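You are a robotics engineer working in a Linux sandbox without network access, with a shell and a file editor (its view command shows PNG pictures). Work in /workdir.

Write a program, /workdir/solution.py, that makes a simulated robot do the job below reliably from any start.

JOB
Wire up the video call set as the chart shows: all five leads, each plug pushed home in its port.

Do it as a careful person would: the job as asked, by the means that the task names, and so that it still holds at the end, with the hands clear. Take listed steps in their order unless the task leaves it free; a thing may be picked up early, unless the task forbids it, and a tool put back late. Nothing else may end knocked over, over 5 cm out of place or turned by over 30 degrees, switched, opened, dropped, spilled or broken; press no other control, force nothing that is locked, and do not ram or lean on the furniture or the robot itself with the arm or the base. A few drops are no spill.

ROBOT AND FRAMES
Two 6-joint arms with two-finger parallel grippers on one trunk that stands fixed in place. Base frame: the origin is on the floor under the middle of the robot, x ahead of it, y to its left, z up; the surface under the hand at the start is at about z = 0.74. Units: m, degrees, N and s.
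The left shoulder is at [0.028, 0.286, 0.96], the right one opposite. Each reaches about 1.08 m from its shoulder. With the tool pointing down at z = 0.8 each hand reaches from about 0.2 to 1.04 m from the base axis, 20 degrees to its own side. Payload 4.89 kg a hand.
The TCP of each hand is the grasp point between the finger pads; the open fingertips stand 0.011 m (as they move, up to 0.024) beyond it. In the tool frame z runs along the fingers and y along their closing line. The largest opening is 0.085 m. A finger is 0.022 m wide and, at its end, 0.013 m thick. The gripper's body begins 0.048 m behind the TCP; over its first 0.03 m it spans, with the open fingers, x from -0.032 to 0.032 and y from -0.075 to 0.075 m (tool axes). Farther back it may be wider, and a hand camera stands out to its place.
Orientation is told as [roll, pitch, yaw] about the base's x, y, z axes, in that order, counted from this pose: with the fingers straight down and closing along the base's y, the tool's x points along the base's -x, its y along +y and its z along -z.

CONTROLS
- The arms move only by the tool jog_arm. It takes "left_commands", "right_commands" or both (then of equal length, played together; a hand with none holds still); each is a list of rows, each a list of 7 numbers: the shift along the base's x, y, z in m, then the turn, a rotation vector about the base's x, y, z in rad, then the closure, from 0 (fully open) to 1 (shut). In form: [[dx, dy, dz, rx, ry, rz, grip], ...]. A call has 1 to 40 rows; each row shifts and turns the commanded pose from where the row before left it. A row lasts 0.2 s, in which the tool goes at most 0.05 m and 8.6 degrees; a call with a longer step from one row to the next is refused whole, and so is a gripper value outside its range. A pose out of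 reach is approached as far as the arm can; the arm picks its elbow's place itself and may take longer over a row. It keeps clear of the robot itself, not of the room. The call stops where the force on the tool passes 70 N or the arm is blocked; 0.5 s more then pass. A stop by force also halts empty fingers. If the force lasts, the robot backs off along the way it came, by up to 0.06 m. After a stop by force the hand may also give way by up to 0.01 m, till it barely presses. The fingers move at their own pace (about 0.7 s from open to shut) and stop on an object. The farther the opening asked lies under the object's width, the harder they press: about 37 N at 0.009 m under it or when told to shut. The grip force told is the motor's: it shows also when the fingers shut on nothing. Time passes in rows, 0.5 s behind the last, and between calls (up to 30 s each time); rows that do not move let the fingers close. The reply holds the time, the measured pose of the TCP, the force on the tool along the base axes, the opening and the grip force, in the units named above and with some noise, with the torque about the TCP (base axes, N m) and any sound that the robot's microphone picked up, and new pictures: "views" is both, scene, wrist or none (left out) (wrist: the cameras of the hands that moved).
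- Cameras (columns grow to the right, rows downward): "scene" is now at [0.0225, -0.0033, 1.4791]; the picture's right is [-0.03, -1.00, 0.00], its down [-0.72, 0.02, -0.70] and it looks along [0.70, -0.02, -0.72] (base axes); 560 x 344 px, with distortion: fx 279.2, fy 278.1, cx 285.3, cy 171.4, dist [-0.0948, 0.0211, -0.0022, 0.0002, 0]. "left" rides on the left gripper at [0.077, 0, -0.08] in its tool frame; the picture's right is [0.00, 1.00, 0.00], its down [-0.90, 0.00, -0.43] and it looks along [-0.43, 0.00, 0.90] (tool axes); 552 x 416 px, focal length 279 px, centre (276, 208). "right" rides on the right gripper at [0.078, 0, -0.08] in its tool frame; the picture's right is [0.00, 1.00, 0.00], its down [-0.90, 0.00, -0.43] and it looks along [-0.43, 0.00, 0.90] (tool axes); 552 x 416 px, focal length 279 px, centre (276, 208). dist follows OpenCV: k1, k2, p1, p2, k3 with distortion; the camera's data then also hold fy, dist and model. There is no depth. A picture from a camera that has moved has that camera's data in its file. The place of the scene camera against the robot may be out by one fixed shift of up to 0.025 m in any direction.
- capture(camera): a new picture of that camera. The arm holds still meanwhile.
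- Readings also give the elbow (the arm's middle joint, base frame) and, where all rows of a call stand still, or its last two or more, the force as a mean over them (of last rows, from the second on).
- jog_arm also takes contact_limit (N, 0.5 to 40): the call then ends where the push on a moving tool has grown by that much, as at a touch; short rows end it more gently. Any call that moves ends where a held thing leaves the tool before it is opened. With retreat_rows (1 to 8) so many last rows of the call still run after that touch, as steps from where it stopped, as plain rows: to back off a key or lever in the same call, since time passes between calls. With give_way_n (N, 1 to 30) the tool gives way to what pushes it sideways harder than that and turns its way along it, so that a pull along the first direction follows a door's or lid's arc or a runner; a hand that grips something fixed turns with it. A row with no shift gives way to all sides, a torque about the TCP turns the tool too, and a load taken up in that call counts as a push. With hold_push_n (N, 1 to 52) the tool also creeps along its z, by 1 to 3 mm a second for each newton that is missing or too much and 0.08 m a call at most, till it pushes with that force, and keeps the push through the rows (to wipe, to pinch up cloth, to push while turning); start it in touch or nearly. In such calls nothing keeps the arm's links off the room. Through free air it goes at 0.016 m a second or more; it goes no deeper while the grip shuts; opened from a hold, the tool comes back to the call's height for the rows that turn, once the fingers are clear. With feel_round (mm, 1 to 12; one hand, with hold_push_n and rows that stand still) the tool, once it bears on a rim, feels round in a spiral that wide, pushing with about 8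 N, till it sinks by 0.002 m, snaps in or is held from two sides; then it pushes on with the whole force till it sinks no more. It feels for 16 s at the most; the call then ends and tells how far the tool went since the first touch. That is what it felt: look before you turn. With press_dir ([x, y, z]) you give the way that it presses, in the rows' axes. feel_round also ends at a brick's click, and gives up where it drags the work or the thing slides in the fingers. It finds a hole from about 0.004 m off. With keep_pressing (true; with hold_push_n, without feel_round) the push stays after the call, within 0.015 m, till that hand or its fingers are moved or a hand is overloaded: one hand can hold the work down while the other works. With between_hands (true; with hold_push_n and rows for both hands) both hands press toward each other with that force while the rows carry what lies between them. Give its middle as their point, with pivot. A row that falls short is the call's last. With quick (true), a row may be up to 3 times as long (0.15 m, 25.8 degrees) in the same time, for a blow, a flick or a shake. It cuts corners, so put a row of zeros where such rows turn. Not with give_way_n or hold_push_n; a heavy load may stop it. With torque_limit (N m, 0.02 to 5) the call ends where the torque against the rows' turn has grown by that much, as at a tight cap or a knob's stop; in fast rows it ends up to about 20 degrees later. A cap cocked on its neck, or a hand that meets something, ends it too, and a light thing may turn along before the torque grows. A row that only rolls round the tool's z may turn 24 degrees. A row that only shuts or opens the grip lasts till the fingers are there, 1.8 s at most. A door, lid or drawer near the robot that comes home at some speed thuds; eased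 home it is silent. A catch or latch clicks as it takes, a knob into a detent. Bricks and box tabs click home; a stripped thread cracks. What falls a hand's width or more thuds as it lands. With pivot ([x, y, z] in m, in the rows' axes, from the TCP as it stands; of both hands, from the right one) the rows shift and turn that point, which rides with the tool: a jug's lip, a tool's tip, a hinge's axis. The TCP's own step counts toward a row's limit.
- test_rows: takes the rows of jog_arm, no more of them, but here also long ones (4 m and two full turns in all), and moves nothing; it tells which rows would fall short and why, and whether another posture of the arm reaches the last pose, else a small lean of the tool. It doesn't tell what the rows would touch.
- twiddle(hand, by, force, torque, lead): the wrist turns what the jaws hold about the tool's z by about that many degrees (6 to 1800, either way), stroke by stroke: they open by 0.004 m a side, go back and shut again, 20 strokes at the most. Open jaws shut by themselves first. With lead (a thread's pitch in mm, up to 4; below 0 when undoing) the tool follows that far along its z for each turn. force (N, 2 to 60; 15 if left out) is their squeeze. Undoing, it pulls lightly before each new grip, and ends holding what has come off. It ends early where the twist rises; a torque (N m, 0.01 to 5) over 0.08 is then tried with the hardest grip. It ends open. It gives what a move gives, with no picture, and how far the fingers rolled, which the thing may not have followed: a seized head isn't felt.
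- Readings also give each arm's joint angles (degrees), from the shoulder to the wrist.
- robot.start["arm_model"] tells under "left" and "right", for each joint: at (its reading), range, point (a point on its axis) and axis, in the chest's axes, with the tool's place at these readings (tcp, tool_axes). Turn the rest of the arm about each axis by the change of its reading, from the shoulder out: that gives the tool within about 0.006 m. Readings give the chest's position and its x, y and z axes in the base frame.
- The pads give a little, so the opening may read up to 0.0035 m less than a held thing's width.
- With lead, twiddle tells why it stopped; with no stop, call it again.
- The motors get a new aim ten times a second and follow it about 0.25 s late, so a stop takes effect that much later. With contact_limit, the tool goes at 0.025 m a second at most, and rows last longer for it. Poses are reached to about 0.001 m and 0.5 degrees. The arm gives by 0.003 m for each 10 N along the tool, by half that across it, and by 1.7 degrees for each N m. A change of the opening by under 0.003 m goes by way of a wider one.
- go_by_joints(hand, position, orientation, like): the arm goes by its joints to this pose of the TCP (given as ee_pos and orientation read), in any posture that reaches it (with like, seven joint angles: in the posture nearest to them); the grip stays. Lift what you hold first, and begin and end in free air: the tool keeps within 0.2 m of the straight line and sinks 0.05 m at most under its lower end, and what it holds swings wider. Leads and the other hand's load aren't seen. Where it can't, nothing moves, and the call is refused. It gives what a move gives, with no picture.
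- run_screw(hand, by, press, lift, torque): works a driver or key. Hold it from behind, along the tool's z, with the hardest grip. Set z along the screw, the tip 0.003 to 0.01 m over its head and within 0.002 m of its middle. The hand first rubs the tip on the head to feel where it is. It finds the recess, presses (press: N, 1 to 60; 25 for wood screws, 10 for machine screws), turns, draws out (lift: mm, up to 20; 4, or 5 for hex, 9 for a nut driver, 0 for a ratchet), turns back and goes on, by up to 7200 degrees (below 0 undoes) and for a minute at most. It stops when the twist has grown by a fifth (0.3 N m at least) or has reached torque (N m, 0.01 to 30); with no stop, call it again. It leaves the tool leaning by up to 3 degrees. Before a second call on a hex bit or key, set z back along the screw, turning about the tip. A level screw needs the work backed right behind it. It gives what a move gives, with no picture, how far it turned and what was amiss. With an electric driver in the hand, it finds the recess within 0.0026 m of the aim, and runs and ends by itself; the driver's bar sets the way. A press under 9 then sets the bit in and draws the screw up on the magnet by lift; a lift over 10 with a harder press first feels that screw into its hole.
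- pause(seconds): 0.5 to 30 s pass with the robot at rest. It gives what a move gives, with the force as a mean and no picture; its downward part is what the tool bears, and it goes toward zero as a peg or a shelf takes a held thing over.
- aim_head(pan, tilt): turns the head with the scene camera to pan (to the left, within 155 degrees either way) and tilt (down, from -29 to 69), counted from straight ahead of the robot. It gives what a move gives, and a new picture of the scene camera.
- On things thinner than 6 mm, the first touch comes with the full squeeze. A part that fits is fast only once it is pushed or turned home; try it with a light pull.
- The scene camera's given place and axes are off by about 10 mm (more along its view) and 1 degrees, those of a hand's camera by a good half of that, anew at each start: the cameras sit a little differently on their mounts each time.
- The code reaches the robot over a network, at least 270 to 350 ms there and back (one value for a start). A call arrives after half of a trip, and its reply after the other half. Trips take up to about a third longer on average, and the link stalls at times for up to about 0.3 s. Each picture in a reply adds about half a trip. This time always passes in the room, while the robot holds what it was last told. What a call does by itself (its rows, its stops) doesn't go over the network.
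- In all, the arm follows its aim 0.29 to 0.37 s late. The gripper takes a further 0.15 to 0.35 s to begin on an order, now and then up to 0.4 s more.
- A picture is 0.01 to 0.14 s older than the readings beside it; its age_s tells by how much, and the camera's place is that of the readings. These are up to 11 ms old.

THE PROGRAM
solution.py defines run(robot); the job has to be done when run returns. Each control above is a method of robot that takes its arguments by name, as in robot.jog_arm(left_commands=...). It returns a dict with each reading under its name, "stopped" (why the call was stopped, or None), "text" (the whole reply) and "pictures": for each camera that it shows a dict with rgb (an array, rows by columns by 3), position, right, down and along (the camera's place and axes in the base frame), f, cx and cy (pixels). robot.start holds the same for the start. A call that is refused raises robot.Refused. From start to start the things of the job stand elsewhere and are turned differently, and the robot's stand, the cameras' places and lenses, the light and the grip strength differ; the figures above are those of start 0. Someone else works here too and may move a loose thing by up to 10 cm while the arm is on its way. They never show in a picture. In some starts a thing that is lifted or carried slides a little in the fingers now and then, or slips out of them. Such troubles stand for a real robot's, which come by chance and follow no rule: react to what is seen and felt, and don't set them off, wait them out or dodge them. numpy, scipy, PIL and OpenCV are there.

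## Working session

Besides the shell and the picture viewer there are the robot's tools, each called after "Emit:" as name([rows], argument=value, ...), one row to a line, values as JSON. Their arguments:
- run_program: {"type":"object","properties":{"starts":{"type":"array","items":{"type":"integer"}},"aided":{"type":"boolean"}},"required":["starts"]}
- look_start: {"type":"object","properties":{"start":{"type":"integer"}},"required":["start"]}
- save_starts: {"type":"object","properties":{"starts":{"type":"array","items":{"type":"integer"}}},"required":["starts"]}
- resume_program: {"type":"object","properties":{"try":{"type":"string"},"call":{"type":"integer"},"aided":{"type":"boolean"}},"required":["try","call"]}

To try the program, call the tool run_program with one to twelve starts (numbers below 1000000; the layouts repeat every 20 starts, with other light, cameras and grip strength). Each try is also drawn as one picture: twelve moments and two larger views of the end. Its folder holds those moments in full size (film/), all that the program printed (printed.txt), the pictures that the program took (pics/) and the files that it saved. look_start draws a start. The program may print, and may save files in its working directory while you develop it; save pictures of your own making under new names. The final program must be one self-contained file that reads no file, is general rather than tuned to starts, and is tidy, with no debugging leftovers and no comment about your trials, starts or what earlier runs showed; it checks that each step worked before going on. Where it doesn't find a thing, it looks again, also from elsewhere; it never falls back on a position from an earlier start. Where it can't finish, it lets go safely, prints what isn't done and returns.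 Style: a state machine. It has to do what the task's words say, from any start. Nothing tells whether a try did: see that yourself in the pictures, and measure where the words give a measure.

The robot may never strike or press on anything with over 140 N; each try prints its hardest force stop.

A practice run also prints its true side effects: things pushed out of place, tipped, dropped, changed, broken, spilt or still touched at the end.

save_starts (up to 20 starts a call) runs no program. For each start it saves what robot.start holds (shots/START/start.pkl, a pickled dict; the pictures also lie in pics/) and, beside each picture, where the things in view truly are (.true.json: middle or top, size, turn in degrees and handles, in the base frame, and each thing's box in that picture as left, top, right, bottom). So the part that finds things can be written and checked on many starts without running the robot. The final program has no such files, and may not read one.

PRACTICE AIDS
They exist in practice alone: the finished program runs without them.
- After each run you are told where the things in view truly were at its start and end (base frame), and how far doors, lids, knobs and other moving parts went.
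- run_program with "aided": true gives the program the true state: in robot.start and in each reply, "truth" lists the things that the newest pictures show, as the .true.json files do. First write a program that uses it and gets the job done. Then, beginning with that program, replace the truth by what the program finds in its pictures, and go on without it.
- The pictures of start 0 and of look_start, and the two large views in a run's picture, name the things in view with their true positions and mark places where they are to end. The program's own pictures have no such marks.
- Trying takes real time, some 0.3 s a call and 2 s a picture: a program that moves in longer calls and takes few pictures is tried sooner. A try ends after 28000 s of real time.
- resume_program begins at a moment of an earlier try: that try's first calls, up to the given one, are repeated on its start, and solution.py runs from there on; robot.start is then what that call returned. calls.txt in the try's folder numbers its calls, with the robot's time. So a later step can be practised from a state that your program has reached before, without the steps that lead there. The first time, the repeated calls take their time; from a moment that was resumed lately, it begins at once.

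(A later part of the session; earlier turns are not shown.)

```bash
cd /workdir && python3 sum.py 016
```

```text
== 016_start4 [764.3 -17.4 739.7 0.1] (cpu 13.6)
  #27 p8 y[-182 -242] y30 q0.95 try 1 CARRY tilt 15 yaw 30 shift -2  
      grasp #32-33>CARRY w15.2 g23 | #34 [-188 -245 87] F [0.2 -0.4 -0.3] w0.0 r 8 LEFT | carry #34-34>SET_DOWN w0.0 g17 | set_down #35-36
  ok: 5 2 3 1 0 4 6se
      1 gaps 
  ok: 8
  #189 p9 w[-42 -194] y15 q1.00 try 1 CARRY tilt 15 yaw 15 shift -2  
      grasp #194-195>CARRY w12.0 g22 | #196 [-48 -196 59] F [0.7 -0.5 -1.6] w0.0 r 5 LEFT | carry #196-196>SET_DOWN w0.0 g19 | set_down #197-198
  ok: 9se 7
      final_check #242-263>FINISH | 10 gaps 
== 016_start5 [865. 31.1 740.2 -0.1] (cpu 13.4)
  ok: 2 9 6 8 5 4 3 1f
      overview #168-175 seated 12345689
  #176 p7 w[-226 -467] y3 q0.00 try 0 
      overview #178-194 seated 12345689
  #195 p0 g[-36 248] y27 q0.74 try 1 SET_DOWN tilt 28 yaw 27 shift -18 clr 4.5 entry [8. -16.] back 
      grasp #203-207 w12.3 g0 | 1 gaps 1:1.9
  #214 p7 w[-14 -19] y49 q0.65 try 1 PULL_CLEAR tilt 0 yaw 49 shift -64  entry [-32. 4.] 
      #221 [-56 -66 28] F [-0.2 -0.7 0.6] w11.6 r 5 LIM | grasp #221-223 w11.6 g0 | overview #224-232 seated 12345689 | 1 gaps 1:1.9
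  #233 p0 g[-35 247] y28 q0.67 try 2 PULL_CLEAR tilt 0 yaw 23 shift -34  entry [8. -12.] 
      #240 [-64 230 29] F [-0.6 -1.5 -0.1] w11.9 r 4 LIM | grasp #240-242 w11.9 g0 | overview #243-250 seated 12345689 | 1 gaps 1:1.5
  #251 p7 w[-14 -17] y49 q0.68 try 2 PULL_CLEAR tilt 0 yaw 45 shift -94  entry [-12. 24.] 
      grasp #258-262 w13.1 g0 | overview #263-270 seated 12345689 | 1 gaps 1:1.9
  #271 p0 g[-37 254] y24 q0.58 try 3 SET_DOWN tilt 28 yaw 24 shift -18 clr 4.5 entry [8. -16.] back 
      grasp #278-282 w13.1 g0 | overview #283-291 seated 12345689 | 1 gaps 1:1.8
  #292 p7 w[-15 -20] y50 q0.58 try 3 PULL_CLEAR tilt 0 yaw 46 shift -69  entry [-24. 12.] 
      grasp #298-302 w13.5 g0 | overview #303-313 seated 12345689 | 1 gaps 1:1.5
  #314 p0 g[-37 256] y26 q0.65 try 4 PULL_CLEAR tilt 0 yaw 26 shift -64  entry [8. -12.] 
      grasp #321-322>PULL_CLEAR w2.6 g43 | pull_clear #323-328 | overview #329-339 seated 12345689 | 1 gaps 1:2.3
  #340 p0 g[-81 202] y21 q1.00 try 1 CARRY tilt 15 yaw 21 shift -2  
      grasp #346-347>CARRY w10.4 g44 | carry #348-348>SET_DOWN w0.2 g33 | set_down #349-350 | 1 gaps 1:2.1
  ok: 0
      1 gaps 1:1.9
  #376 p7 w[-15 -21] y50 q0.66 try 4 PULL_CLEAR tilt 0 yaw 38 shift -99  entry [-12. 24.] 
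      grasp #383-384>PULL_CLEAR w2.4 g43 | pull_clear #385-390 | 1 gaps 1:2.1
  ok: 7
      final_check #417-420>RESEAT | #422 [-24 244 56. ] F [0.6 -0.3 1.1] w28.0 r 15 LIM | reseat #421-424 | 3 gaps 1:2.1 1:2.1
  #429 p1 r[-219 -451] y4 q0.53 try 0 
  #436 p1 r[-6 249] y-12 q0.51 try 1 SET_DOWN tilt 15 yaw -13 shift -18 clr 4.5 entry [8. 12.] 
      #439 [-18 264 80] F [-0.7 1.2 1.1] w2.4 r 6 LIM | approach #438-440
  #445 p1 r[-3 249] y-13 q0.50 try 2 PULL_CLEAR tilt 0 yaw -17 shift -55  entry [0. 16.] 
      grasp #451-455 w11.7 g0
  #460 p1 r[-4 243] y4 q0.47 try 3 SET_DOWN tilt 15 yaw 4 shift -18 clr 4.5 entry [0. -24.] 
      #464 [-31. 225 37] F [-2.4 -2. -0.1] w1.4 r 4 LIM | approach #462-465
  #470 p1 r[-3 253] y-3 q0.17 try 3 
  #476 p1 r[-246 -453] y-177 q0.34 try 0 
      overview #479-510 seated 0123456789 | final_check #517-520>RESEAT | #524 [-27 244 50] F [-0.5 -2.4 1.6] w12.1 heard: pop | reseat #521-525 | 4 gaps 1:3.1 1:3.3 1:3.3
  #530 p1 r[-12 246] y-8 q0.57 try 4 PULL_CLEAR tilt 0 yaw -8 shift -35  entry [0. -16.] 
      #533 [-44 236. 58] F [-0.8 -0.9 1.4] w3.2 r 10 LIM | approach #532-534
  #539 p1 r[-11 246] y-8 q0.55 try 5 SET_DOWN tilt 15 yaw -8 shift -18 clr 4.5 entry [-16. -16.] 
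      #546 [-34 249 35] F [-0.1 -0.7 0.2] w28.5 r 3 LIM | grasp #546-548 w28.5 g0
  #553 p1 r[-35 262] y174 q0.53 try 1 SET_DOWN tilt 0 yaw -7 shift 0 clr 4.5 entry [0. 24.] 
      #556 [-34 285 36] F [-0.7 1.2 0.6] w1.3 r 14 LIM | approach #555-557
  #562 p1 r[-26 259] y173 q0.81 try 2 SET_DOWN tilt 0 yaw -7 shift 12 clr 4.5 entry [0. -24.] 
      #565 [-37 235 59] F [-0.2 -1. 0.5] w2.0 r 10 LIM | approach #564-566
  #571 p1 r[-24 260] y173 q0.83 try 3 SET_DOWN tilt 0 yaw -7 shift 12 clr 4.5 entry [0. -24.] 
      #574 [-34 237 59] F [-0.3 -0.9 1.1] w2.3 r 10 LIM | approach #573-575
  #580 p1 r[-26 260] y-6 q0.87 try 4 PULL_CLEAR tilt 0 yaw -15 shift -35  entry [0. 16.] 
      grasp #586-587>PULL_CLEAR w2.6 g43 | pull_clear #588-593
  ok: 1
      final_check #615-636>FINISH | 10 gaps 6:1.1
== 016_start6 [765.3 -117.6 739.8 0. ] (cpu 13.8)
      #27 [-54 307 125] F [-0.1 -0.4 -0.9] w85.3 stops so far: 1, the hardest at 70 N r 7 the force on the tool passed its lim
  #27 p1 r[-92 326] y-21 q0.69 try 1 CARRY tilt 15 yaw -21 shift -2  
      #29 [-100 328 101] F [-0.2 -0.4 0. ] w27.5 stops so far: 1, the hardest at 70 N | #30 [-100 329 37] F [0.1 -0.6 0.3] w27.5 stops so far: 1, the hardest at 70 N | #32 [-100 329. 26] F [0.3 -0.1 -0.5] w27.5 stops so far: 1, the hardest at 70 N | #33 [-100 329 26] F [-0.2 -0.1 0. ] w20.0 stops so far: 1, the hardest at 70 N | grasp #32-33>CARRY w20.0 g32 | #34 [-101 328 96] F [-0.5 -0.2 0.6] w20.0 stops so far: 1, the hardest at 70 N | #35 [-58 244 96] F [-0.4 -0.4 -1. ] w20.0 stops so far: 1, the hardest at 70 N | #36 [-40 243 50] F [0.2 -0.1 -1. ] w20.0 stops so far: 1, the hardest at 70 N | carry #34-36>INSERT w20.0 g32 | #37 [-21 243 50] F [-1.5 -0.5 0. ] w20.0 heard: snap stops so far: 1, the hardest at 70 N r 13 LIM | insert #37-37>RELEASE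 at [2.2 -0.2 -0.7] | #38 [-20 244 49] F [0.5 0. -0.4] w31.8 stops so far: 1, the hardest at 70 N | #39 [-31 243 90] F [-0.6 0.5 0.5] w31.8 stops so far: 1, the hardest at 70 N | #40 [-100 189 239] F [-0.5 -0.1 -0.2] w85.1 stops so far: 1, the hardest at 70 N | #42 [-99 -190 234] F [0. 0.3 -0.4] w85.4 stops so far: 1, the hardest at 70 N | #44 [-54 305 122] F [-5.5 -2.6 4.9] w85.1 stops so far: 2, the hardest at 70 N r 7 the force on the tool passed its limi | #46 [-162 319 110] F [0. 0.9 0.8] w85.1 stops so far: 2, the hardest at 70 N | #48 [-49 191 108] F [0.2 0.3 -0.6] w85.1 stops so far: 2, the hardest at 70 N | overview #40-49 seated 1 | #50 [-65 169 112] F [0.1 0.2 0.4] w85.1 stops so far: 2, the hardest at 70 N
  #50 p0 g[-127 170] y-34 q1.00 try 1 CARRY tilt 15 yaw -34 shift -2  
      #52 [-137 175 100] F [0.2 -0.5 0.8] w19.5 stops so far: 2, the hardest at 70 N | #53 [-131 173 37] F [-0.9 0. 0.5] w19.5 stops so far: 2, the hardest at 70 N | #55 [-133 171 27] F [0.3 0. 0.8] w19.5 stops so far: 2, the hardest at 70 N | #56 [-133 171 28. ] F [0.3 1.5 1.5] w11.2 stops so far: 2, the hardest at 70 N | grasp #55-56>CARRY w11.2 g32 | #57 [-132 172. 96] F [0.7 0. -0.3] w11.2 stops so far: 2, the hardest at 70 N | #58 [-60. 324 95] F [0. 0.1 -0.5] w10.7 stops so far: 2, the hardest at 70 N | #59 [-42 325 51] F [0.3 0.1 -0.9] w10.7 stops so far: 2, the hardest at 70 N | carry #57-59>INSERT w10.7 g32 | #60 [-17 326 52] F [-1.2 -1.3 1.1] w10.7 heard: snap stops so far: 2, the hardest at 70 N r 15 LIM | insert #60-60>RELEASE at [3.7 0.5 0.7] | #61 [-17 326. 52] F [0.3 -0.4 0.4] w22.9 stops so far: 2, the hardest at 70 N | #62 [-29. 324 90] F [1.1 -0.3 -0.4] w22.9 stops so far: 2, the hardest at 70 N | #63 [-100 188 234. ] F [0.1 0.6 0.1] w85.0 stops so far: 2, the hardest at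 70 N | #65 [-99 -190 235. ] F [1.1 0.2 0.1] w85.4 stops so far: 2, the hardest at 70 N | #67 [-50 190 108. ] F [0.3 0.1 1. ] w85.0 stops so far: 2, the hardest at 70 N | #69 [-158 -400 240] F [0.1 -0.6 -0.2] w85.4 stops so far: 2, the hardest at 70 N | #70 [-100 119 111. ] F [-0.1 0.6 -0.3] w85.0 stops so far: 2, the hardest at 70 N
  #69 p2 g[-160 120] y-54 q1.00 try 1 CARRY tilt 15 yaw -54 shift -2  
      #72 [-161 128 101] F [-0.4 -0.2 0. ] w18.8 stops so far: 2, the hardest at 70 N | #73 [-164 127 39. ] F [-0.4 -0.5 -0.1] w18.8 stops so far: 2, the hardest at 70 N | #75 [-163 127 26] F [-0.1 -0.2 -0.5] w18.8 stops so far: 2, the hardest at 70 N | #76 [-163 127 26] F [0.3 0.4 0.5] w10.9 stops so far: 2, the hardest at 70 N | grasp #75-76>CARRY w10.9 g32 | #77 [-164. 127 94] F [-0.9 -0.3 0.3] w10.7 stops so far: 2, the hardest at 70 N | #78 [-62 160 98] F [-1.2 0.3 -0.6] w11.1 stops so far: 2, the hardest at 70 N | #79 [-42 160 52] F [0.4 0.8 -0.5] w10.6 stops so far: 2, the hardest at 70 N | carry #77-79>INSERT w10.6 g32 | #80 [-23 159 51] F [-1.2 -1.8 -0.5] w10.6 heard: snap stops so far: 2, the hardest at 70 N r 15 LIM | insert #80-80>RELEASE at [-1. -0.1 0.1] | #81 [-21 161 51] F [-0.1 -1.2 0.2] w23.0 stops so far: 2, the hardest at 70 N | #82 [-30 162 88] F [0.3 1.3 -0.6] w23.0 stops so far: 2, the hardest at 70 N | #83 [-101 189 238] F [-0.6 0.3 0.2] w85.3 stops so far: 2, the hardest at 70 N | #85 [-100 -190 235] F [0.1 0.2 1.2] w85.4 stops so far: 2, the hardest at 70 N | #87 [-50 -282 108] F [0.2 -1.2 0.1] w85.4 stops so far: 2, the hardest at 70 N
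  #87 p8 y[-91 -283] y-3 q1.00 try 1 CARRY tilt 15 yaw -3 shift -2  
      #89 [-98 -282 101. ] F [-0.3 -0.2 1. ] w23.0 stops so far: 2, the hardest at 70 N | #90 [-99 -282 38] F [0.5 -0.5 1.4] w23.0 stops so far: 2, the hardest at 70 N | #92 [-98 -282 27] F [-0.2 -0.9 0.1] w23.0 stops so far: 2, the hardest at 70 N | #93 [-98 -282 27] F [0.4 0. 0.3] w15.5 stops so far: 2, the hardest at 70 N | grasp #92-93>CARRY w15.5 g31 | #94 [-99 -282 96] F [0.2 -0.1 0.1] w15.5 stops so far: 2, the hardest at 70 N | #95 [-58 -240 94] F [-0.4 0.6 -0.3] w15.5 stops so far: 2, the hardest at 70 N | #96 [-41 -240 51. ] F [0.5 -0.2 0.9] w15.5 stops so far: 2, the hardest at 70 N | carry #94-96>INSERT w15.5 g32 | #97 [-19 -239 49] F [-1.8 0.8 0.8] w15.5 heard: snap stops so far: 2, the hardest at 70 N r 15 LIM | insert #97-97>RELEASE at [1.2 0.3 -1.4] | #98 [-19 -240 51] F [0.2 -0.6 0.6] w28.1 stops so far: 2, the hardest at 70 N | #99 [-30. -240 89] F [-0.2 0.3 -0.6] w28.1 stops so far: 2, the hardest at 70 N | #100 [-100 -188 235. ] F [0.1 -0.3 0.2] w85.2 stops so far: 2, the hardest at 70 N | #102 [-100 189 235] F [-0.5 -0.2 -0.4] w85.3 stops so far: 2, the hardest at 70 N | #104 [-51 -320 109] F [0. 0.9 -0.3] w85.2 stops so far: 2, the hardest at 70 N | #106 [-161 -319 110] F [-0.3 0.5 -0.3] w85.2 stops so far: 2, the hardest at 70 N | #108 [-50 -188 110] F [0.7 0.7 0.7] w85.2 stops so far: 2, the hardest at 70 N | #110 [-162 -189 110] F [0. -0.3 -0.7] w85.2 stops so far: 2, the hardest at 70 N | #112 [-159 399 237] F [0. 0.2 0.3] w85.3 stops so far: 2, the hardest at 70 N | #113 [-49. -60 109] F [-0.1 -0.4 0.7] w85.2 stops so far: 2, the hardest at 70 N | #115 [-160 -59 110] F [-0.3 0.3 -0.7] w85.2 stops so far: 2, the hardest at 70 N | #117 [-160 -400. 242. ] F [0.1 0.3 0.7] w85.2 stops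 so far: 2, the hardest at 70 N | #118 [-48 60 108] F [-0.5 0. -0.5] w85.3 stops so far: 2, the hardest at 70 N | overview #100-119 seated 0128 | #120 [-160 399 240] F [0.8 -0.2 -0.4] w85.3 stops so far: 2, the hardest at 70 N | #121 [-109 -154. 110] F [-0.1 -0.7 -0.6] w85.2 stops so far: 2, the hardest at 70 N
  #120 p9 w[-168 -151] y-1 q0.97 try 1 CARRY tilt 15 yaw -1 shift -2  
      #123 [-176 -151 100] F [-0.6 -0.7 0. ] w19.9 stops so far: 2, the hardest at 70 N | #124 [-174 -150 40] F [0.4 0. 0.7] w19.9 stops so far: 2, the hardest at 70 N | #126 [-175 -152 27] F [0.3 -0.6 -0.3] w19.9 stops so far: 2, the hardest at 70 N | #127 [-175 -152 27] F [-0.3 -0.2 0.4] w12.2 stops so far: 2, the hardest at 70 N | grasp #126-127>CARRY w12.2 g32 | #128 [-174 -152 95] F [0.8 0.2 -0.4] w12.2 stops so far: 2, the hardest at 70 N | #129 [-57 -301 95] F [-0.2 -0.1 0.2] w12.2 stops so far: 2, the hardest at 70 N | #130 [-39 -299. 52] F [-0.3 -0.4 -0.7] w12.2 stops so far: 2, the hardest at 70 N | carry #128-130>INSERT w12.2 g31 | #131 [-21 -301. 52] F [-2.5 0.3 -1. ] w12.2 heard: snap stops so far: 2, the hardest at 70 N r 13 LIM | insert #131-131>RELEASE at [0.8 -1.1 1.2] | #132 [-20 -299 52] F [0.2 0.1 -0.4] w24.5 stops so far: 2, the hardest at 70 N | #133 [-32. -299 90] F [-0.6 -0.1 -0.4] w24.5 stops so far: 2, the hardest at 70 N | #134 [-97 -189 234] F [-0.5 0.3 0.4] w85.4 stops so far: 2, the hardest at 70 N | #136 [-100 192. 236] F [0.2 -0.2 0.7] w85.3 stops so far: 2, the hardest at 70 N | #138 [-57 -300 85] F [0.9 0.5 -0.2] w85.4 stops so far: 2, the hardest at 70 N | #140 [-52 189 108] F [0.4 0. -0.8] w85.3 stops so far: 2, the hardest at 70 N | #142 [-158 190. 111] F [-0.7 0. 0.2] w85.3 stops so far: 2, the hardest at 70 N | #144 [-53 313 107] F [-20.9 -14.2 -4.9] w85.3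 stops so far: 2, the hardest at 70 N | #146 [-158 318 110] F [-0.7 0.1 0.6] w85.3 stops so far: 2, the hardest at 70 N | #148 [-50 59 111] F [0. 0. -0.4] w85.3 stops so far: 2, the hardest at 70 N | overview #134-149 seated 01289 | #150 [-156 399 242] F [-0.1 -0.2 0. ] w85.3 stops so far: 2, the hardest at 70 N | #151 [-101 -93 108] F [0.2 0.8 -0.7] w85.4 stops so far: 2, the hardest at 70 N | 1 gaps 
  #150 p7 w[-162 -94] y57 q1.00 try 1 CARRY tilt 15 yaw 57 shift -2  
      #153 [-167. -100 100] F [-1.1 -0.4 0.7] w19.8 stops so far: 2, the hardest at 70 N | #154 [-165 -99 41. ] F [0. -0.4 -0.5] w19.8 stops so far: 2, the hardest at 70 N | #156 [-168 -100 28] F [-0.8 0.3 0.1] w19.8 stops so far: 2, the hardest at 70 N | #157 [-168 -100 28] F [-0.3 0.7 0.1] w12.1 stops so far: 2, the hardest at 70 N | grasp #156-157>CARRY w12.1 g32 | #158 [-166 -100 96] F [-0.9 -0.2 -0.7] w12.1 stops so far: 2, the hardest at 70 N | #159 [-58 -159 97] F [0.1 0.3 -0.4] w12.1 stops so far: 2, the hardest at 70 N | #160 [-41 -159 52] F [-0.5 -0.1 0.8] w12.1 stops so far: 2, the hardest at 70 N | carry #158-160>INSERT w12.1 g32 | #161 [-24 -160. 52] F [-1. -0.7 -1.3] w12.1 heard: snap stops so far: 2, the hardest at 70 N r 13 LIM | insert #161-161>RELEASE at [-1.8 -0.1 0.3] | #162 [-23 -160 51] F [0.2 0.6 -0.2] w24.2 stops so far: 2, the hardest at 70 N | #163 [-34 -160 90. ] F [-0.4 0.5 0. ] w24.2 stops so far: 2, the hardest at 70 N | #164 [-102 -190 235] F [-0.6 -0.1 -0.5] w85.2 stops so far: 2, the hardest at 70 N | #166 [-100 190 234] F [0.8 0.9 1. ] w85.3 stops so far: 2, the hardest at 70 N | #168 [-50 190 108] F [0.2 0.6 0.2] w85.3 stops so far: 2, the hardest at 70 N | #170 [-159 188 109] F [-0.4 0.2 0.5] w85.3 stops so far: 2, the hardest at 70 N | #172 [-55 316 110] F [-15.8 -7.9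 -0.9] w85.3 stops so far: 2, the hardest at 70 N | #174 [-162 319 109. ] F [-0.5 0.7 1. ] w85.3 stops so far: 2, the hardest at 70 N | #176 [-160. -400 239] F [-0.5 1.5 -0.4] w85.2 stops so far: 2, the hardest at 70 N | #177 [-50 59 109] F [-0.8 -0.3 -0.2] w85.3 stops so far: 2, the hardest at 70 N | #179 [-160 58 108] F [1. -1.6 -0.7] w85.3 stops so far: 2, the hardest at 70 N | #181 [-161 398 237] F [-0.2 -0.5 -0.6] w85.3 stops so far: 2, the hardest at 70 N | #182 [-49 -59 110] F [-0.6 0. 1.1] w85.2 stops so far: 2, the hardest at 70 N | #184 [-160 -59. 109. ] F [0.3 -0.2 1.1] w85.2 stops so far: 2, the hardest at 70 N | #186 [-48 -190 111] F [0.4 0.3 0. ] w85.2 stops so far: 2, the hardest at 70 N | #188 [-161 -189 110] F [-0.5 0. 0. ] w85.2 stops so far: 2, the hardest at 70 N | #190 [-52 -318 110] F [0.4 0.5 0.3] w85.2 stops so far: 2, the hardest at 70 N | #192 [-157 -321 109] F [-0.3 0.1 -0.6] w85.2 stops so far: 2, the hardest at 70 N | #194 [-59 102 87] F [0. -0.4 -0.2] w85.3 stops so far: 2, the hardest at 70 N | #196 [-57 117 85] F [-0.7 -0.5 0.1] w85.3 stops so far: 2, the hardest at 70 N | #198 [-61 80 86. ] F [0.9 0.1 -0.1] w85.3 stops so far: 2, the hardest at 70 N | overview #164-199 seated 012789 | #200 [-161 399 239] F [0. -0.2 0.4] w85.3 stops so far: 2, the hardest at 70 N | #201 [-80. -7 110] F [0.5 -0.6 0.8] w85.2 stops so far: 2, the hardest at 70 N | 1 gaps 3:None
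< truncated lines 77-84 >
... at 70 N | #282 [-135 282 29] F [0.5 -0.5 -0.6] w15.2 stops so far: 3, the hardest at 70 N | #283 [-134 282 69] F [-0.4 0.5 0.4] w15.2 stops so far: 3, the hardest at 70 N | #284 [-134 282 97] F [0.3 0.1 0.4] w15.2 stops so far: 3, the hardest at 70 N | pull_clear #279-284 | #285 [-99 187 235. ] F [-0.9 1.6 0.1] w85.1 stops so far: 3, the hardest at 70 N | #287 [-98 -190 233] F [-0.2 -0.1 -0.4] w85.0 stops so far: 3, the hardest at 70 N | #289 [-49 191 110] F [-0.2 0.3 0.6] w85.1 stops so far: 3, the hardest at 70 N | #291 [-160 190 111] F [-0.5 0.3 -0.7] w85.1 stops so far: 3, the hardest at 70 N | #293 [-54 315 111] F [-15.5 -7.4 -0.4] w85.1 stops so far: 3, the hardest at 70 N | #295 [-161. 318 109] F [0.7 0.8 -0.6] w85.1 stops so far: 3, the hardest at 70 N | overview #285-296 seated 012456789 | #297 [-160 -399 239] F [0.3 -0.1 -0.3] w85.0 stops so far: 3, the hardest at 70 N | #298 [-51 230 110] F [0.1 -0.9 -0.6] w85.1 stops so far: 3, the hardest at 70 N
  #297 p3 r[-33 233] y-16 q0.56 try 2 PULL_CLEAR tilt 0 yaw -16 shift -55  entry [-4. -16.] 
      #300 [-89 232 99] F [1.3 0.1 -0.5] w2.7 stops so far: 3, the hardest at 70 N | #301 [-90 230 33] F [-0.2 0.5 -0.5] w2.7 stops so far: 3, the hardest at 70 N | #302 [-85 248 32] F [0.1 -0.3 0.2] w2.7 stops so far: 3, the hardest at 70 N | #303 [-85 248 32] F [0.5 -0.4 -0.5] w11.8 stops so far: 3, the hardest at 70 N | #304 [-85 248 26. ] F [0. -0.4 0.4] w11.8 stops so far: 3, the hardest at 70 N | #305 [-85 248 26] F [-0.7 -0.1 0.5] w2.6 stops so far: 3, the hardest at 70 N | grasp #304-305>PULL_CLEAR w2.6 g32 | #306 [-85 248. 31] F [0.2 0.6 -0.1] w2.6 stops so far: 3, the hardest at 70 N | #307 [-99 241 30] F [-0.7 -0.1 -0.3] w2.6 stops so far: 3, the hardest at 70 N | #308 [-132 222 29] F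 [0. 0.1 -0.5] w2.6 stops so far: 3, the hardest at 70 N | #309 [-132 222 29] F [-0.2 -0.5 -0.2] w14.9 stops so far: 3, the hardest at 70 N | #310 [-131 222 70. ] F [0.5 -1.9 0.3] w14.9 stops so far: 3, the hardest at 70 N | #311 [-132. 223 100] F [-0.1 0.7 -0.1] w14.9 stops so far: 3, the hardest at 70 N | pull_clear #306-311 | #312 [-99 190 235] F [0.1 0.2 -0.6] w84.7 stops so far: 3, the hardest at 70 N | #314 [-98 -189 235] F [0. -0.2 -0.5] w85.0 stops so far: 3, the hardest at 70 N | #316 [-158 -400. 240] F [0.7 -0.7 0.3] w85.0 stops so far: 3, the hardest at 70 N | #317 [-51 210. 109. ] F [0.1 0.2 0.6] w84.7 stops so far: 3, the hardest at 70 N
  #316 p3 r[-78 210] y-14 q0.74 try 1 CARRY tilt 15 yaw -14 shift -2  
      #319 [-85 211 101] F [-0.3 0.3 0.1] w28.2 stops so far: 3, the hardest at 70 N | #320 [-86 213 38] F [0.5 0.2 0.8] w28.2 stops so far: 3, the hardest at 70 N | #322 [-86 211 28. ] F [0.1 -0.3 0.6] w28.2 stops so far: 3, the hardest at 70 N | #323 [-86 211 28] F [0.1 0.9 -0.3] w20.1 stops so far: 3, the hardest at 70 N | grasp #322-323>CARRY w20.1 g32 | #324 [-85 212 97] F [-0.3 0. 0.2] w0.2 stops so far: 3, the hardest at 70 N r 8 LEFT | carry #324-324>SET_DOWN w0.2 g25 | #325 [-85 212 97] F [-0.6 -0.1 0.6] w11.9 stops so far: 3, the hardest at 70 N | #326 [-95 214 136. ] F [1.1 0.7 -0.3] w11.9 stops so far: 3, the hardest at 70 N | set_down #325-326 | #327 [-101 189 236] F [-0.2 0. -0.2] w85.5 stops so far: 3, the hardest at 70 N | #329 [-97 -191 235] F [-0.5 -0.4 -0.5] w85.0 stops so far: 3, the hardest at 70 N | #331 [-158 -401. 241. ] F [0.6 0.1 0.1] w85.0 stops so far: 3, the hardest at 70 N | #332 [-50 181 106] F [0.4 0.1 -0.1] w85.5 stops so far: 3, the hardest at 70 N
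  #331 p3 r[-75 184] y-35 q0.79 try 1 CARRY tilt 8 yaw -35 shift -2 clr 4.5 entry [16. 16.] 
      #334 [-63 203 103] F [0.8 -0.4 0.1] w3.1 stops so far: 3, the hardest at 70 N | #335 [-63 201 38] F [0.5 0. 0. ] w3.1 stops so far: 3, the hardest at 70 N | #336 [-80. 186 37] F [0.2 -0.7 -0.7] w3.1 stops so far: 3, the hardest at 70 N | #337 [-80. 186 37. ] F [-0.7 0.3 -0.4] w28.7 stops so far: 3, the hardest at 70 N | #339 [-80 186 30] F [-0.8 -0.1 -0.4] w28.7 stops so far: 3, the hardest at 70 N | #340 [-80 187. 30] F [-0.4 -0.4 -0.4] w20.2 stops so far: 3, the hardest at 70 N | #341 [-80 187 35] F [-0.4 -0.2 0.6] w20.2 stops so far: 3, the hardest at 70 N | #342 [-63 204 38] F [-0.3 -0.3 0.6] w20.2 stops so far: 3, the hardest at 70 N | grasp #339-342>CARRY w20.2 g32 | #343 [-65 202 101] F [0.6 -0.6 0.2] w20.2 stops so far: 3, the hardest at 70 N | #344 [-52 100. 99] F [1.1 0.1 -0.5] w20.2 stops so far: 3, the hardest at 70 N | #345 [-36 98 54] F [-0.1 0.4 0.3] w20.2 stops so far: 3, the hardest at 70 N | carry #343-345>INSERT w20.2 g32 | #346 [-19 100 54] F [0.9 0.4 -0.5] w20.2 heard: snap stops so far: 3, the hardest at 70 N r 13 LIM | insert #346-346>RELEASE at [0.9 0.1 -0.4] | #347 [-18 97 55] F [-0.4 -0.5 0.4] w32.1 stops so far: 3, the hardest at 70 N | #348 [-23 98 94] F [0.8 0. -0.3] w32.1 stops so far: 3, the hardest at 70 N | #349 [-99 189 233] F [0.5 0.8 0.4] w85.2 stops so far: 3, the hardest at 70 N | #351 [-99 -190 234] F [0. 0.6 0.1] w85.0 stops so far: 3, the hardest at 70 N | #353 [-59 325 84. ] F [-0.3 -0.3 0. ] w85.2 stops so far: 3, the hardest at 70 N | #355 [-60 244 84] F [0.1 0.4 0.6] w85.2 stops so far: 3, the hardest at 70 N | #357 [-59. 159 85] F [0.4 -0.5 0.6] w85.2 stops so far: 3, the hardest at 70 N | #359 [-160 -399 239] F [-1.2 -0.1 1. ]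 w85.0 stops so far: 3, the hardest at 70 N | #360 [-58 98 87] F [-0.3 -0.4 0.2] w85.2 stops so far: 3, the hardest at 70 N | #362 [-61. 40 85] F [-0.7 0.1 0.3] w85.2 stops so far: 3, the hardest at 70 N | #364 [-160 402 237] F [0. 0.1 -0.2] w85.2 stops so far: 3, the hardest at 70 N | #365 [-58 -41 86] F [-0.5 -0.2 0.1] w85.0 stops so far: 3, the hardest at 70 N | #367 [-58 -101 86] F [0.2 0.4 0.1] w85.0 stops so far: 3, the hardest at 70 N | #369 [-59 -159. 84] F [0.4 0.2 -0.1] w85.0 stops so far: 3, the hardest at 70 N | #371 [-59 -239 85] F [0. 0. 0.] w85.0 stops so far: 3, the hardest at 70 N | #373 [-59 -299 85] F [-0.4 0.3 0.1] w85.0 stops so far: 3, the hardest at 70 N | final_check #353-374>FINISH | #375 [-159 399 241] F [-0.3 -0.1 0.1] w85.2 stops so far: 3, the hardest at 70 N | #376 [-160 -401 239. ] F [-0.1 0.5 -0.3] w85.0 stops so far: 3, the hardest at 70 N | 10 gaps 
== 016_start7 [814.2 31.4 740.2 -0.1] (cpu 13.6)
  ok: 9 7 5 4 6 2 3
      #154 [-54 320 122] F [0.1 -0.5 0.7] w85.3 stops so far: 1, the hardest at 70 N r 7 the force on the tool passed its limi
  #154 p1 r[-47 335] y30 q1.00 try 1 CARRY tilt 15 yaw 30 shift -2  
      #156 [-54 331 102] F [-0.4 -0.7 0.5] w27.9 stops so far: 1, the hardest at 70 N | #157 [-55 332. 37] F [-0.5 1. -0.3] w27.9 stops so far: 1, the hardest at 70 N | #159 [-53 331 26] F [-0.2 -0.7 0.4] w27.9 stops so far: 1, the hardest at 70 N | #160 [-53 331 26] F [0.7 0.7 0.5] w19.8 stops so far: 1, the hardest at 70 N | grasp #159-160>CARRY w19.8 g37 | #161 [-54 331 96] F [0.2 -0.8 -0.3] w19.8 stops so far: 1, the hardest at 70 N | #162 [-57 242 96] F [-0.4 0.1 -0.9] w19.8 stops so far: 1, the hardest at 70 N | #163 [-42 244 50] F [0. -0.4 -0.1] w19.8 stops so far: 1, the hardest at 70 N | carry #161-163>INSERT w19.8 g37 | #164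 [-21 244 51] F [-1.6 0. 0. ] w19.8 heard: snap stops so far: 1, the hardest at 70 N r 13 LIM | insert #164-164>RELEASE at [1.3 0.8 -0.4] | #165 [-22 243 53] F [-0.1 -0.8 0. ] w32.2 stops so far: 1, the hardest at 70 N | #166 [-31 244. 91] F [-0.2 0.4 -0.2] w32.2 stops so far: 1, the hardest at 70 N | #167 [-97 187 234] F [-0.5 -0.4 0. ] w85.0 stops so far: 1, the hardest at 70 N | #169 [-99 -191 234] F [0.2 0.5 0.5] w85.3 stops so far: 1, the hardest at 70 N | #171 [-63 196 110] F [0.3 0.1 -0.2] w85.0 stops so far: 1, the hardest at 70 N
  #171 p0 g[-120 196] y-0 q1.00 try 1 CARRY tilt 15 yaw -0 shift -2  
      #173 [-130 198 101. ] F [-0.4 0.2 -0.5] w18.8 stops so far: 1, the hardest at 70 N | #174 [-129 195 38] F [0.3 0.4 -0.3] w18.8 stops so far: 1, the hardest at 70 N | #176 [-129. 195. 27.] F [0.4 -0.3 -0.1] w18.8 stops so far: 1, the hardest at 70 N | #177 [-129. 195. 27] F [-0.3 0.6 -0.2] w10.9 stops so far: 1, the hardest at 70 N | grasp #176-177>CARRY w10.9 g37 | #178 [-129 196. 96] F [0.2 0.2 -0.6] w10.9 stops so far: 1, the hardest at 70 N | #179 [-60 324. 97] F [0.1 0.2 -0.5] w11.1 stops so far: 1, the hardest at 70 N | #180 [-44 323 52] F [0. -0.2 0.5] w11.1 stops so far: 1, the hardest at 70 N | carry #178-180>INSERT w11.1 g37 | #181 [-22 326 52] F [-2.7 2.7 2.1] w11.1 heard: snap stops so far: 1, the hardest at 70 N r 15 LIM | insert #181-181>RELEASE at [0.4 1.2 1.1] | #182 [-23 325. 52] F [-0.1 0.3 0.6] w22.9 stops so far: 1, the hardest at 70 N | #183 [-31. 324 91] F [0. 0.3 0.3] w22.9 stops so far: 1, the hardest at 70 N | #184 [-101. 188 234] F [-0.4 0.2 -0.3] w84.8 stops so far: 1, the hardest at 70 N | #186 [-99 -191 234] F [-0.2 0.6 -0.8] w85.3 stops so far: 1, the hardest at 70 N | #188 [-47 -315 108] F [-0.8 -0.4 -0.1] w85.3 stops so far: 1, the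 hardest at 70 N
  #188 p8 y[-85 -315] y-34 q1.00 try 1 CARRY tilt 15 yaw -34 shift -2  
      #190 [-95 -310 104. ] F [-0.3 -0.3 -0.1] w23.8 stops so far: 1, the hardest at 70 N | approach #190-190 | #191 [-96 -188 233] F [-0.8 -0.5 0.2] w84.9 stops so far: 1, the hardest at 70 N | #193 [-100 189 235] F [-1.1 0.4 -0.8] w84.8 stops so far: 1, the hardest at 70 N | #195 [-52 -314 109] F [-0.5 0.2 -0.3] w84.9 stops so far: 1, the hardest at 70 N
  #195 p8 y[-85 -315] y-34 q0.98 try 2 CARRY tilt 8 yaw -34 shift -2 clr 4.5 entry [-12. -16.] 
      #197 [-99 -329 101. ] F [0. 0.8 0.6] w2.0 stops so far: 1, the hardest at 70 N | #198 [-101. -330 40] F [-0.6 -0.2 0.3] w2.0 stops so far: 1, the hardest at 70 N | #199 [-88 -314 39] F [-0.1 -0.5 -1.2] w2.0 stops so far: 1, the hardest at 70 N | #200 [-88 -312 39] F [-0.1 0.6 -0.4] w22.7 stops so far: 1, the hardest at 70 N | #202 [-88 -312 29] F [0.8 -0.5 -0.7] w22.7 stops so far: 1, the hardest at 70 N | #203 [-88 -312 29] F [-0.4 0.1 -0.8] w14.7 stops so far: 1, the hardest at 70 N | #204 [-89 -312 36] F [-0.7 0.5 0.3] w14.7 stops so far: 1, the hardest at 70 N | #205 [-100 -329 36] F [0.7 0.2 -0.2] w14.7 stops so far: 1, the hardest at 70 N | grasp #202-205>CARRY w14.7 g37 | #206 [-104 -329 97] F [0.6 -0.1 0.5] w14.7 stops so far: 1, the hardest at 70 N | #207 [-54. -236 100] F [0.9 -0.8 -0.1] w14.7 stops so far: 1, the hardest at 70 N | #208 [-38 -242 53] F [-0.4 -0.1 -0.3] w14.7 stops so far: 1, the hardest at 70 N | carry #206-208>INSERT w14.7 g37 | #209 [-30. -242. 52] F [-1.4 0.4 -0.5] w14.7 stops so far: 1, the hardest at 70 N r 9 LIM | #210 [-32. -241 52] F [0.5 -0.3 0.4] w14.7 stops so far: 1, the hardest at 70 N | #211 [-15 -240 54] F [-3.1 -1.3 0. ] w14.7 the right tool went since the first touch: [0.0143, 0.0021, 0.0024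] heard: sn | insert #209-211>RELEASE at [2.1 -0.3 1.5] | #212 [-15 -240 54] F [-0.2 0.5 0.5] w26.6 stops so far: 1, the hardest at 70 N | #213 [-16 -240 95] F [-0.1 0.9 -0.5] w26.6 stops so far: 1, the hardest at 70 N | #214 [-98 -187 232] F [0.1 -0.6 0.1] w85.1 stops so far: 1, the hardest at 70 N | #216 [-98 192 233] F [-0.8 0.2 -0.6] w84.8 stops so far: 1, the hardest at 70 N | #218 [-60 325 84] F [0.2 0. 0. ] w84.8 stops so far: 1, the hardest at 70 N | #220 [-59 243 82] F [-0.7 -0.3 0.1] w84.8 stops so far: 1, the hardest at 70 N | #222 [-58 158 85. ] F [-0.4 -0.7 0.5] w84.8 stops so far: 1, the hardest at 70 N | #224 [-161 -401 244] F [-0.3 -0.1 -0.2] w85.1 stops so far: 1, the hardest at 70 N | #225 [-60. 100 82] F [0. 0.5 0. ] w84.8 stops so far: 1, the hardest at 70 N | #227 [-60 42 81] F [0.1 -0.7 0.1] w84.8 stops so far: 1, the hardest at 70 N | #229 [-158 397 244] F [1. 0.1 -0.1] w84.8 stops so far: 1, the hardest at 70 N | #230 [-60 -40 81] F [0.5 0.9 -0.2] w85.1 stops so far: 1, the hardest at 70 N | #232 [-59 -100 83. ] F [0. -0.1 0.1] w85.1 stops so far: 1, the hardest at 70 N | #234 [-60 -160 84] F [0.4 0. 0.6] w85.1 stops so far: 1, the hardest at 70 N | #236 [-60 -239 85] F [0.3 -0.1 0.2] w85.1 stops so far: 1, the hardest at 70 N | #238 [-57 -298 85] F [0.2 -0.6 0.6] w85.1 stops so far: 1, the hardest at 70 N | final_check #218-239>FINISH | #240 [-160 400 239] F [-0.1 0.3 0.4] w84.8 stops so far: 1, the hardest at 70 N | #241 [-161 -399 241] F [-0.2 -0.2 -0.7] w85.1 stops so far: 1, the hardest at 70 N | 10 gaps 6:-1.0
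== 016_start8 [814.8 -68.3 739.7 -0.1] (cpu 13.4)
  #27 p0 g[-153 146] y27 q1.00 try 1 CARRY tilt 15 yaw 27 shift -2 clr 4.5 entry [0. 0.] 
      approach #29-29
  ok: 7 6
  #70 p8 y[-31 -323] y-22 q1.00 try 1 CARRY tilt 15 yaw -22 shift -2  
      approach #72-72
  ok: 4 5 0se 3 1
  #169 p2 g[-130 38] y-61 q1.00 try 1 CARRY tilt 15 yaw -61 shift -2 clr 4.5 entry [0. -4.] 
      #174 [-133. 46 37] F [0.8 0.5 1.1] w0.2 r 3 LIM | approach #172-175
  #180 p2 g[-129 41] y-64 q1.00 try 2 CARRY tilt 15 yaw -64 shift -2 clr 4.5 entry [-16. -8.] 
      approach #183-188
  #193 p2 g[-109 35] y-65 q0.98 try 1 CARRY tilt 15 yaw -65 shift -2 clr 4.5 entry [0. -4.] 
      grasp #202-205>CARRY w11.1 g21 | carry #206-208>INSERT w11.1 g20 | #209 [-35 160 56. ] F [-1.2 1.5 1.3] w11.1 r 9 LIM | #211 [-27 159 58] F [-2. -0.6 0.2] w10.5 the left tool went since the first touch: [0.0073, -0.0003, 0.0017] r 3 it sank | insert #209-212>SET_DOWN at [-37.5 0. -0.8] | set_down #213-218
  ok: 2 8sef 9se
      final_check #285-306>FINISH | 10 gaps 
== 016_start9 [814.7 -17.9 740.7 -0.2] (cpu 14.1)
  ok: 8f 9 6sef 7 5
      1 gaps 
  ok: 4
      overview #140-146 seated 456789 | 1 gaps 4:1.0
  ok: 3
      overview #160-166 seated 3456789 | 1 gaps 4:1.1
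  ok: 0 1se 2
      final_check #222-223>RESEAT | reseat #224-226>INSERT | #227 [-25 326 50] F [-0.5 -1.7 0.6] w10.7 r 5 LIM | insert #227-232>RELEASE at [-3.4 0.9 -0.1] | final_check #239-260>FINISH | 11 gaps 0:4.5
== 016_start10 [813.5 -117.5 740.2 0.3] (cpu 13.2)
  ok: 8 4 3se 0 2 1 5
  #153 p9 w[-165 -144] y20 q1.00 try 1 SET_DOWN tilt 0 yaw 20 shift 12 clr 4.5 entry [-12. 16.] 
      grasp #160-163>SET_DOWN w12.2 g33 | set_down #164-169
  ok: 9 6
  #210 p7 w[-180 -87] y62 q0.97 try 1 CARRY tilt 15 yaw 62 shift -2  
      approach #213-213
  ok: 7se
      final_check #240-261>FINISH | 10 gaps 
== 016_start11 [664.3 -117.6 740.1 0.2] (cpu 12.7)
  ok: 6
  #45 p7 w[-122 19] y-10 q0.86 try 1 CARRY tilt 15 yaw -10 shift -2  
      approach #48-51
  ok: 8 0 3 1 2se 9s 7se 4 5
      final_check #227-248>FINISH | 10 gaps 
```

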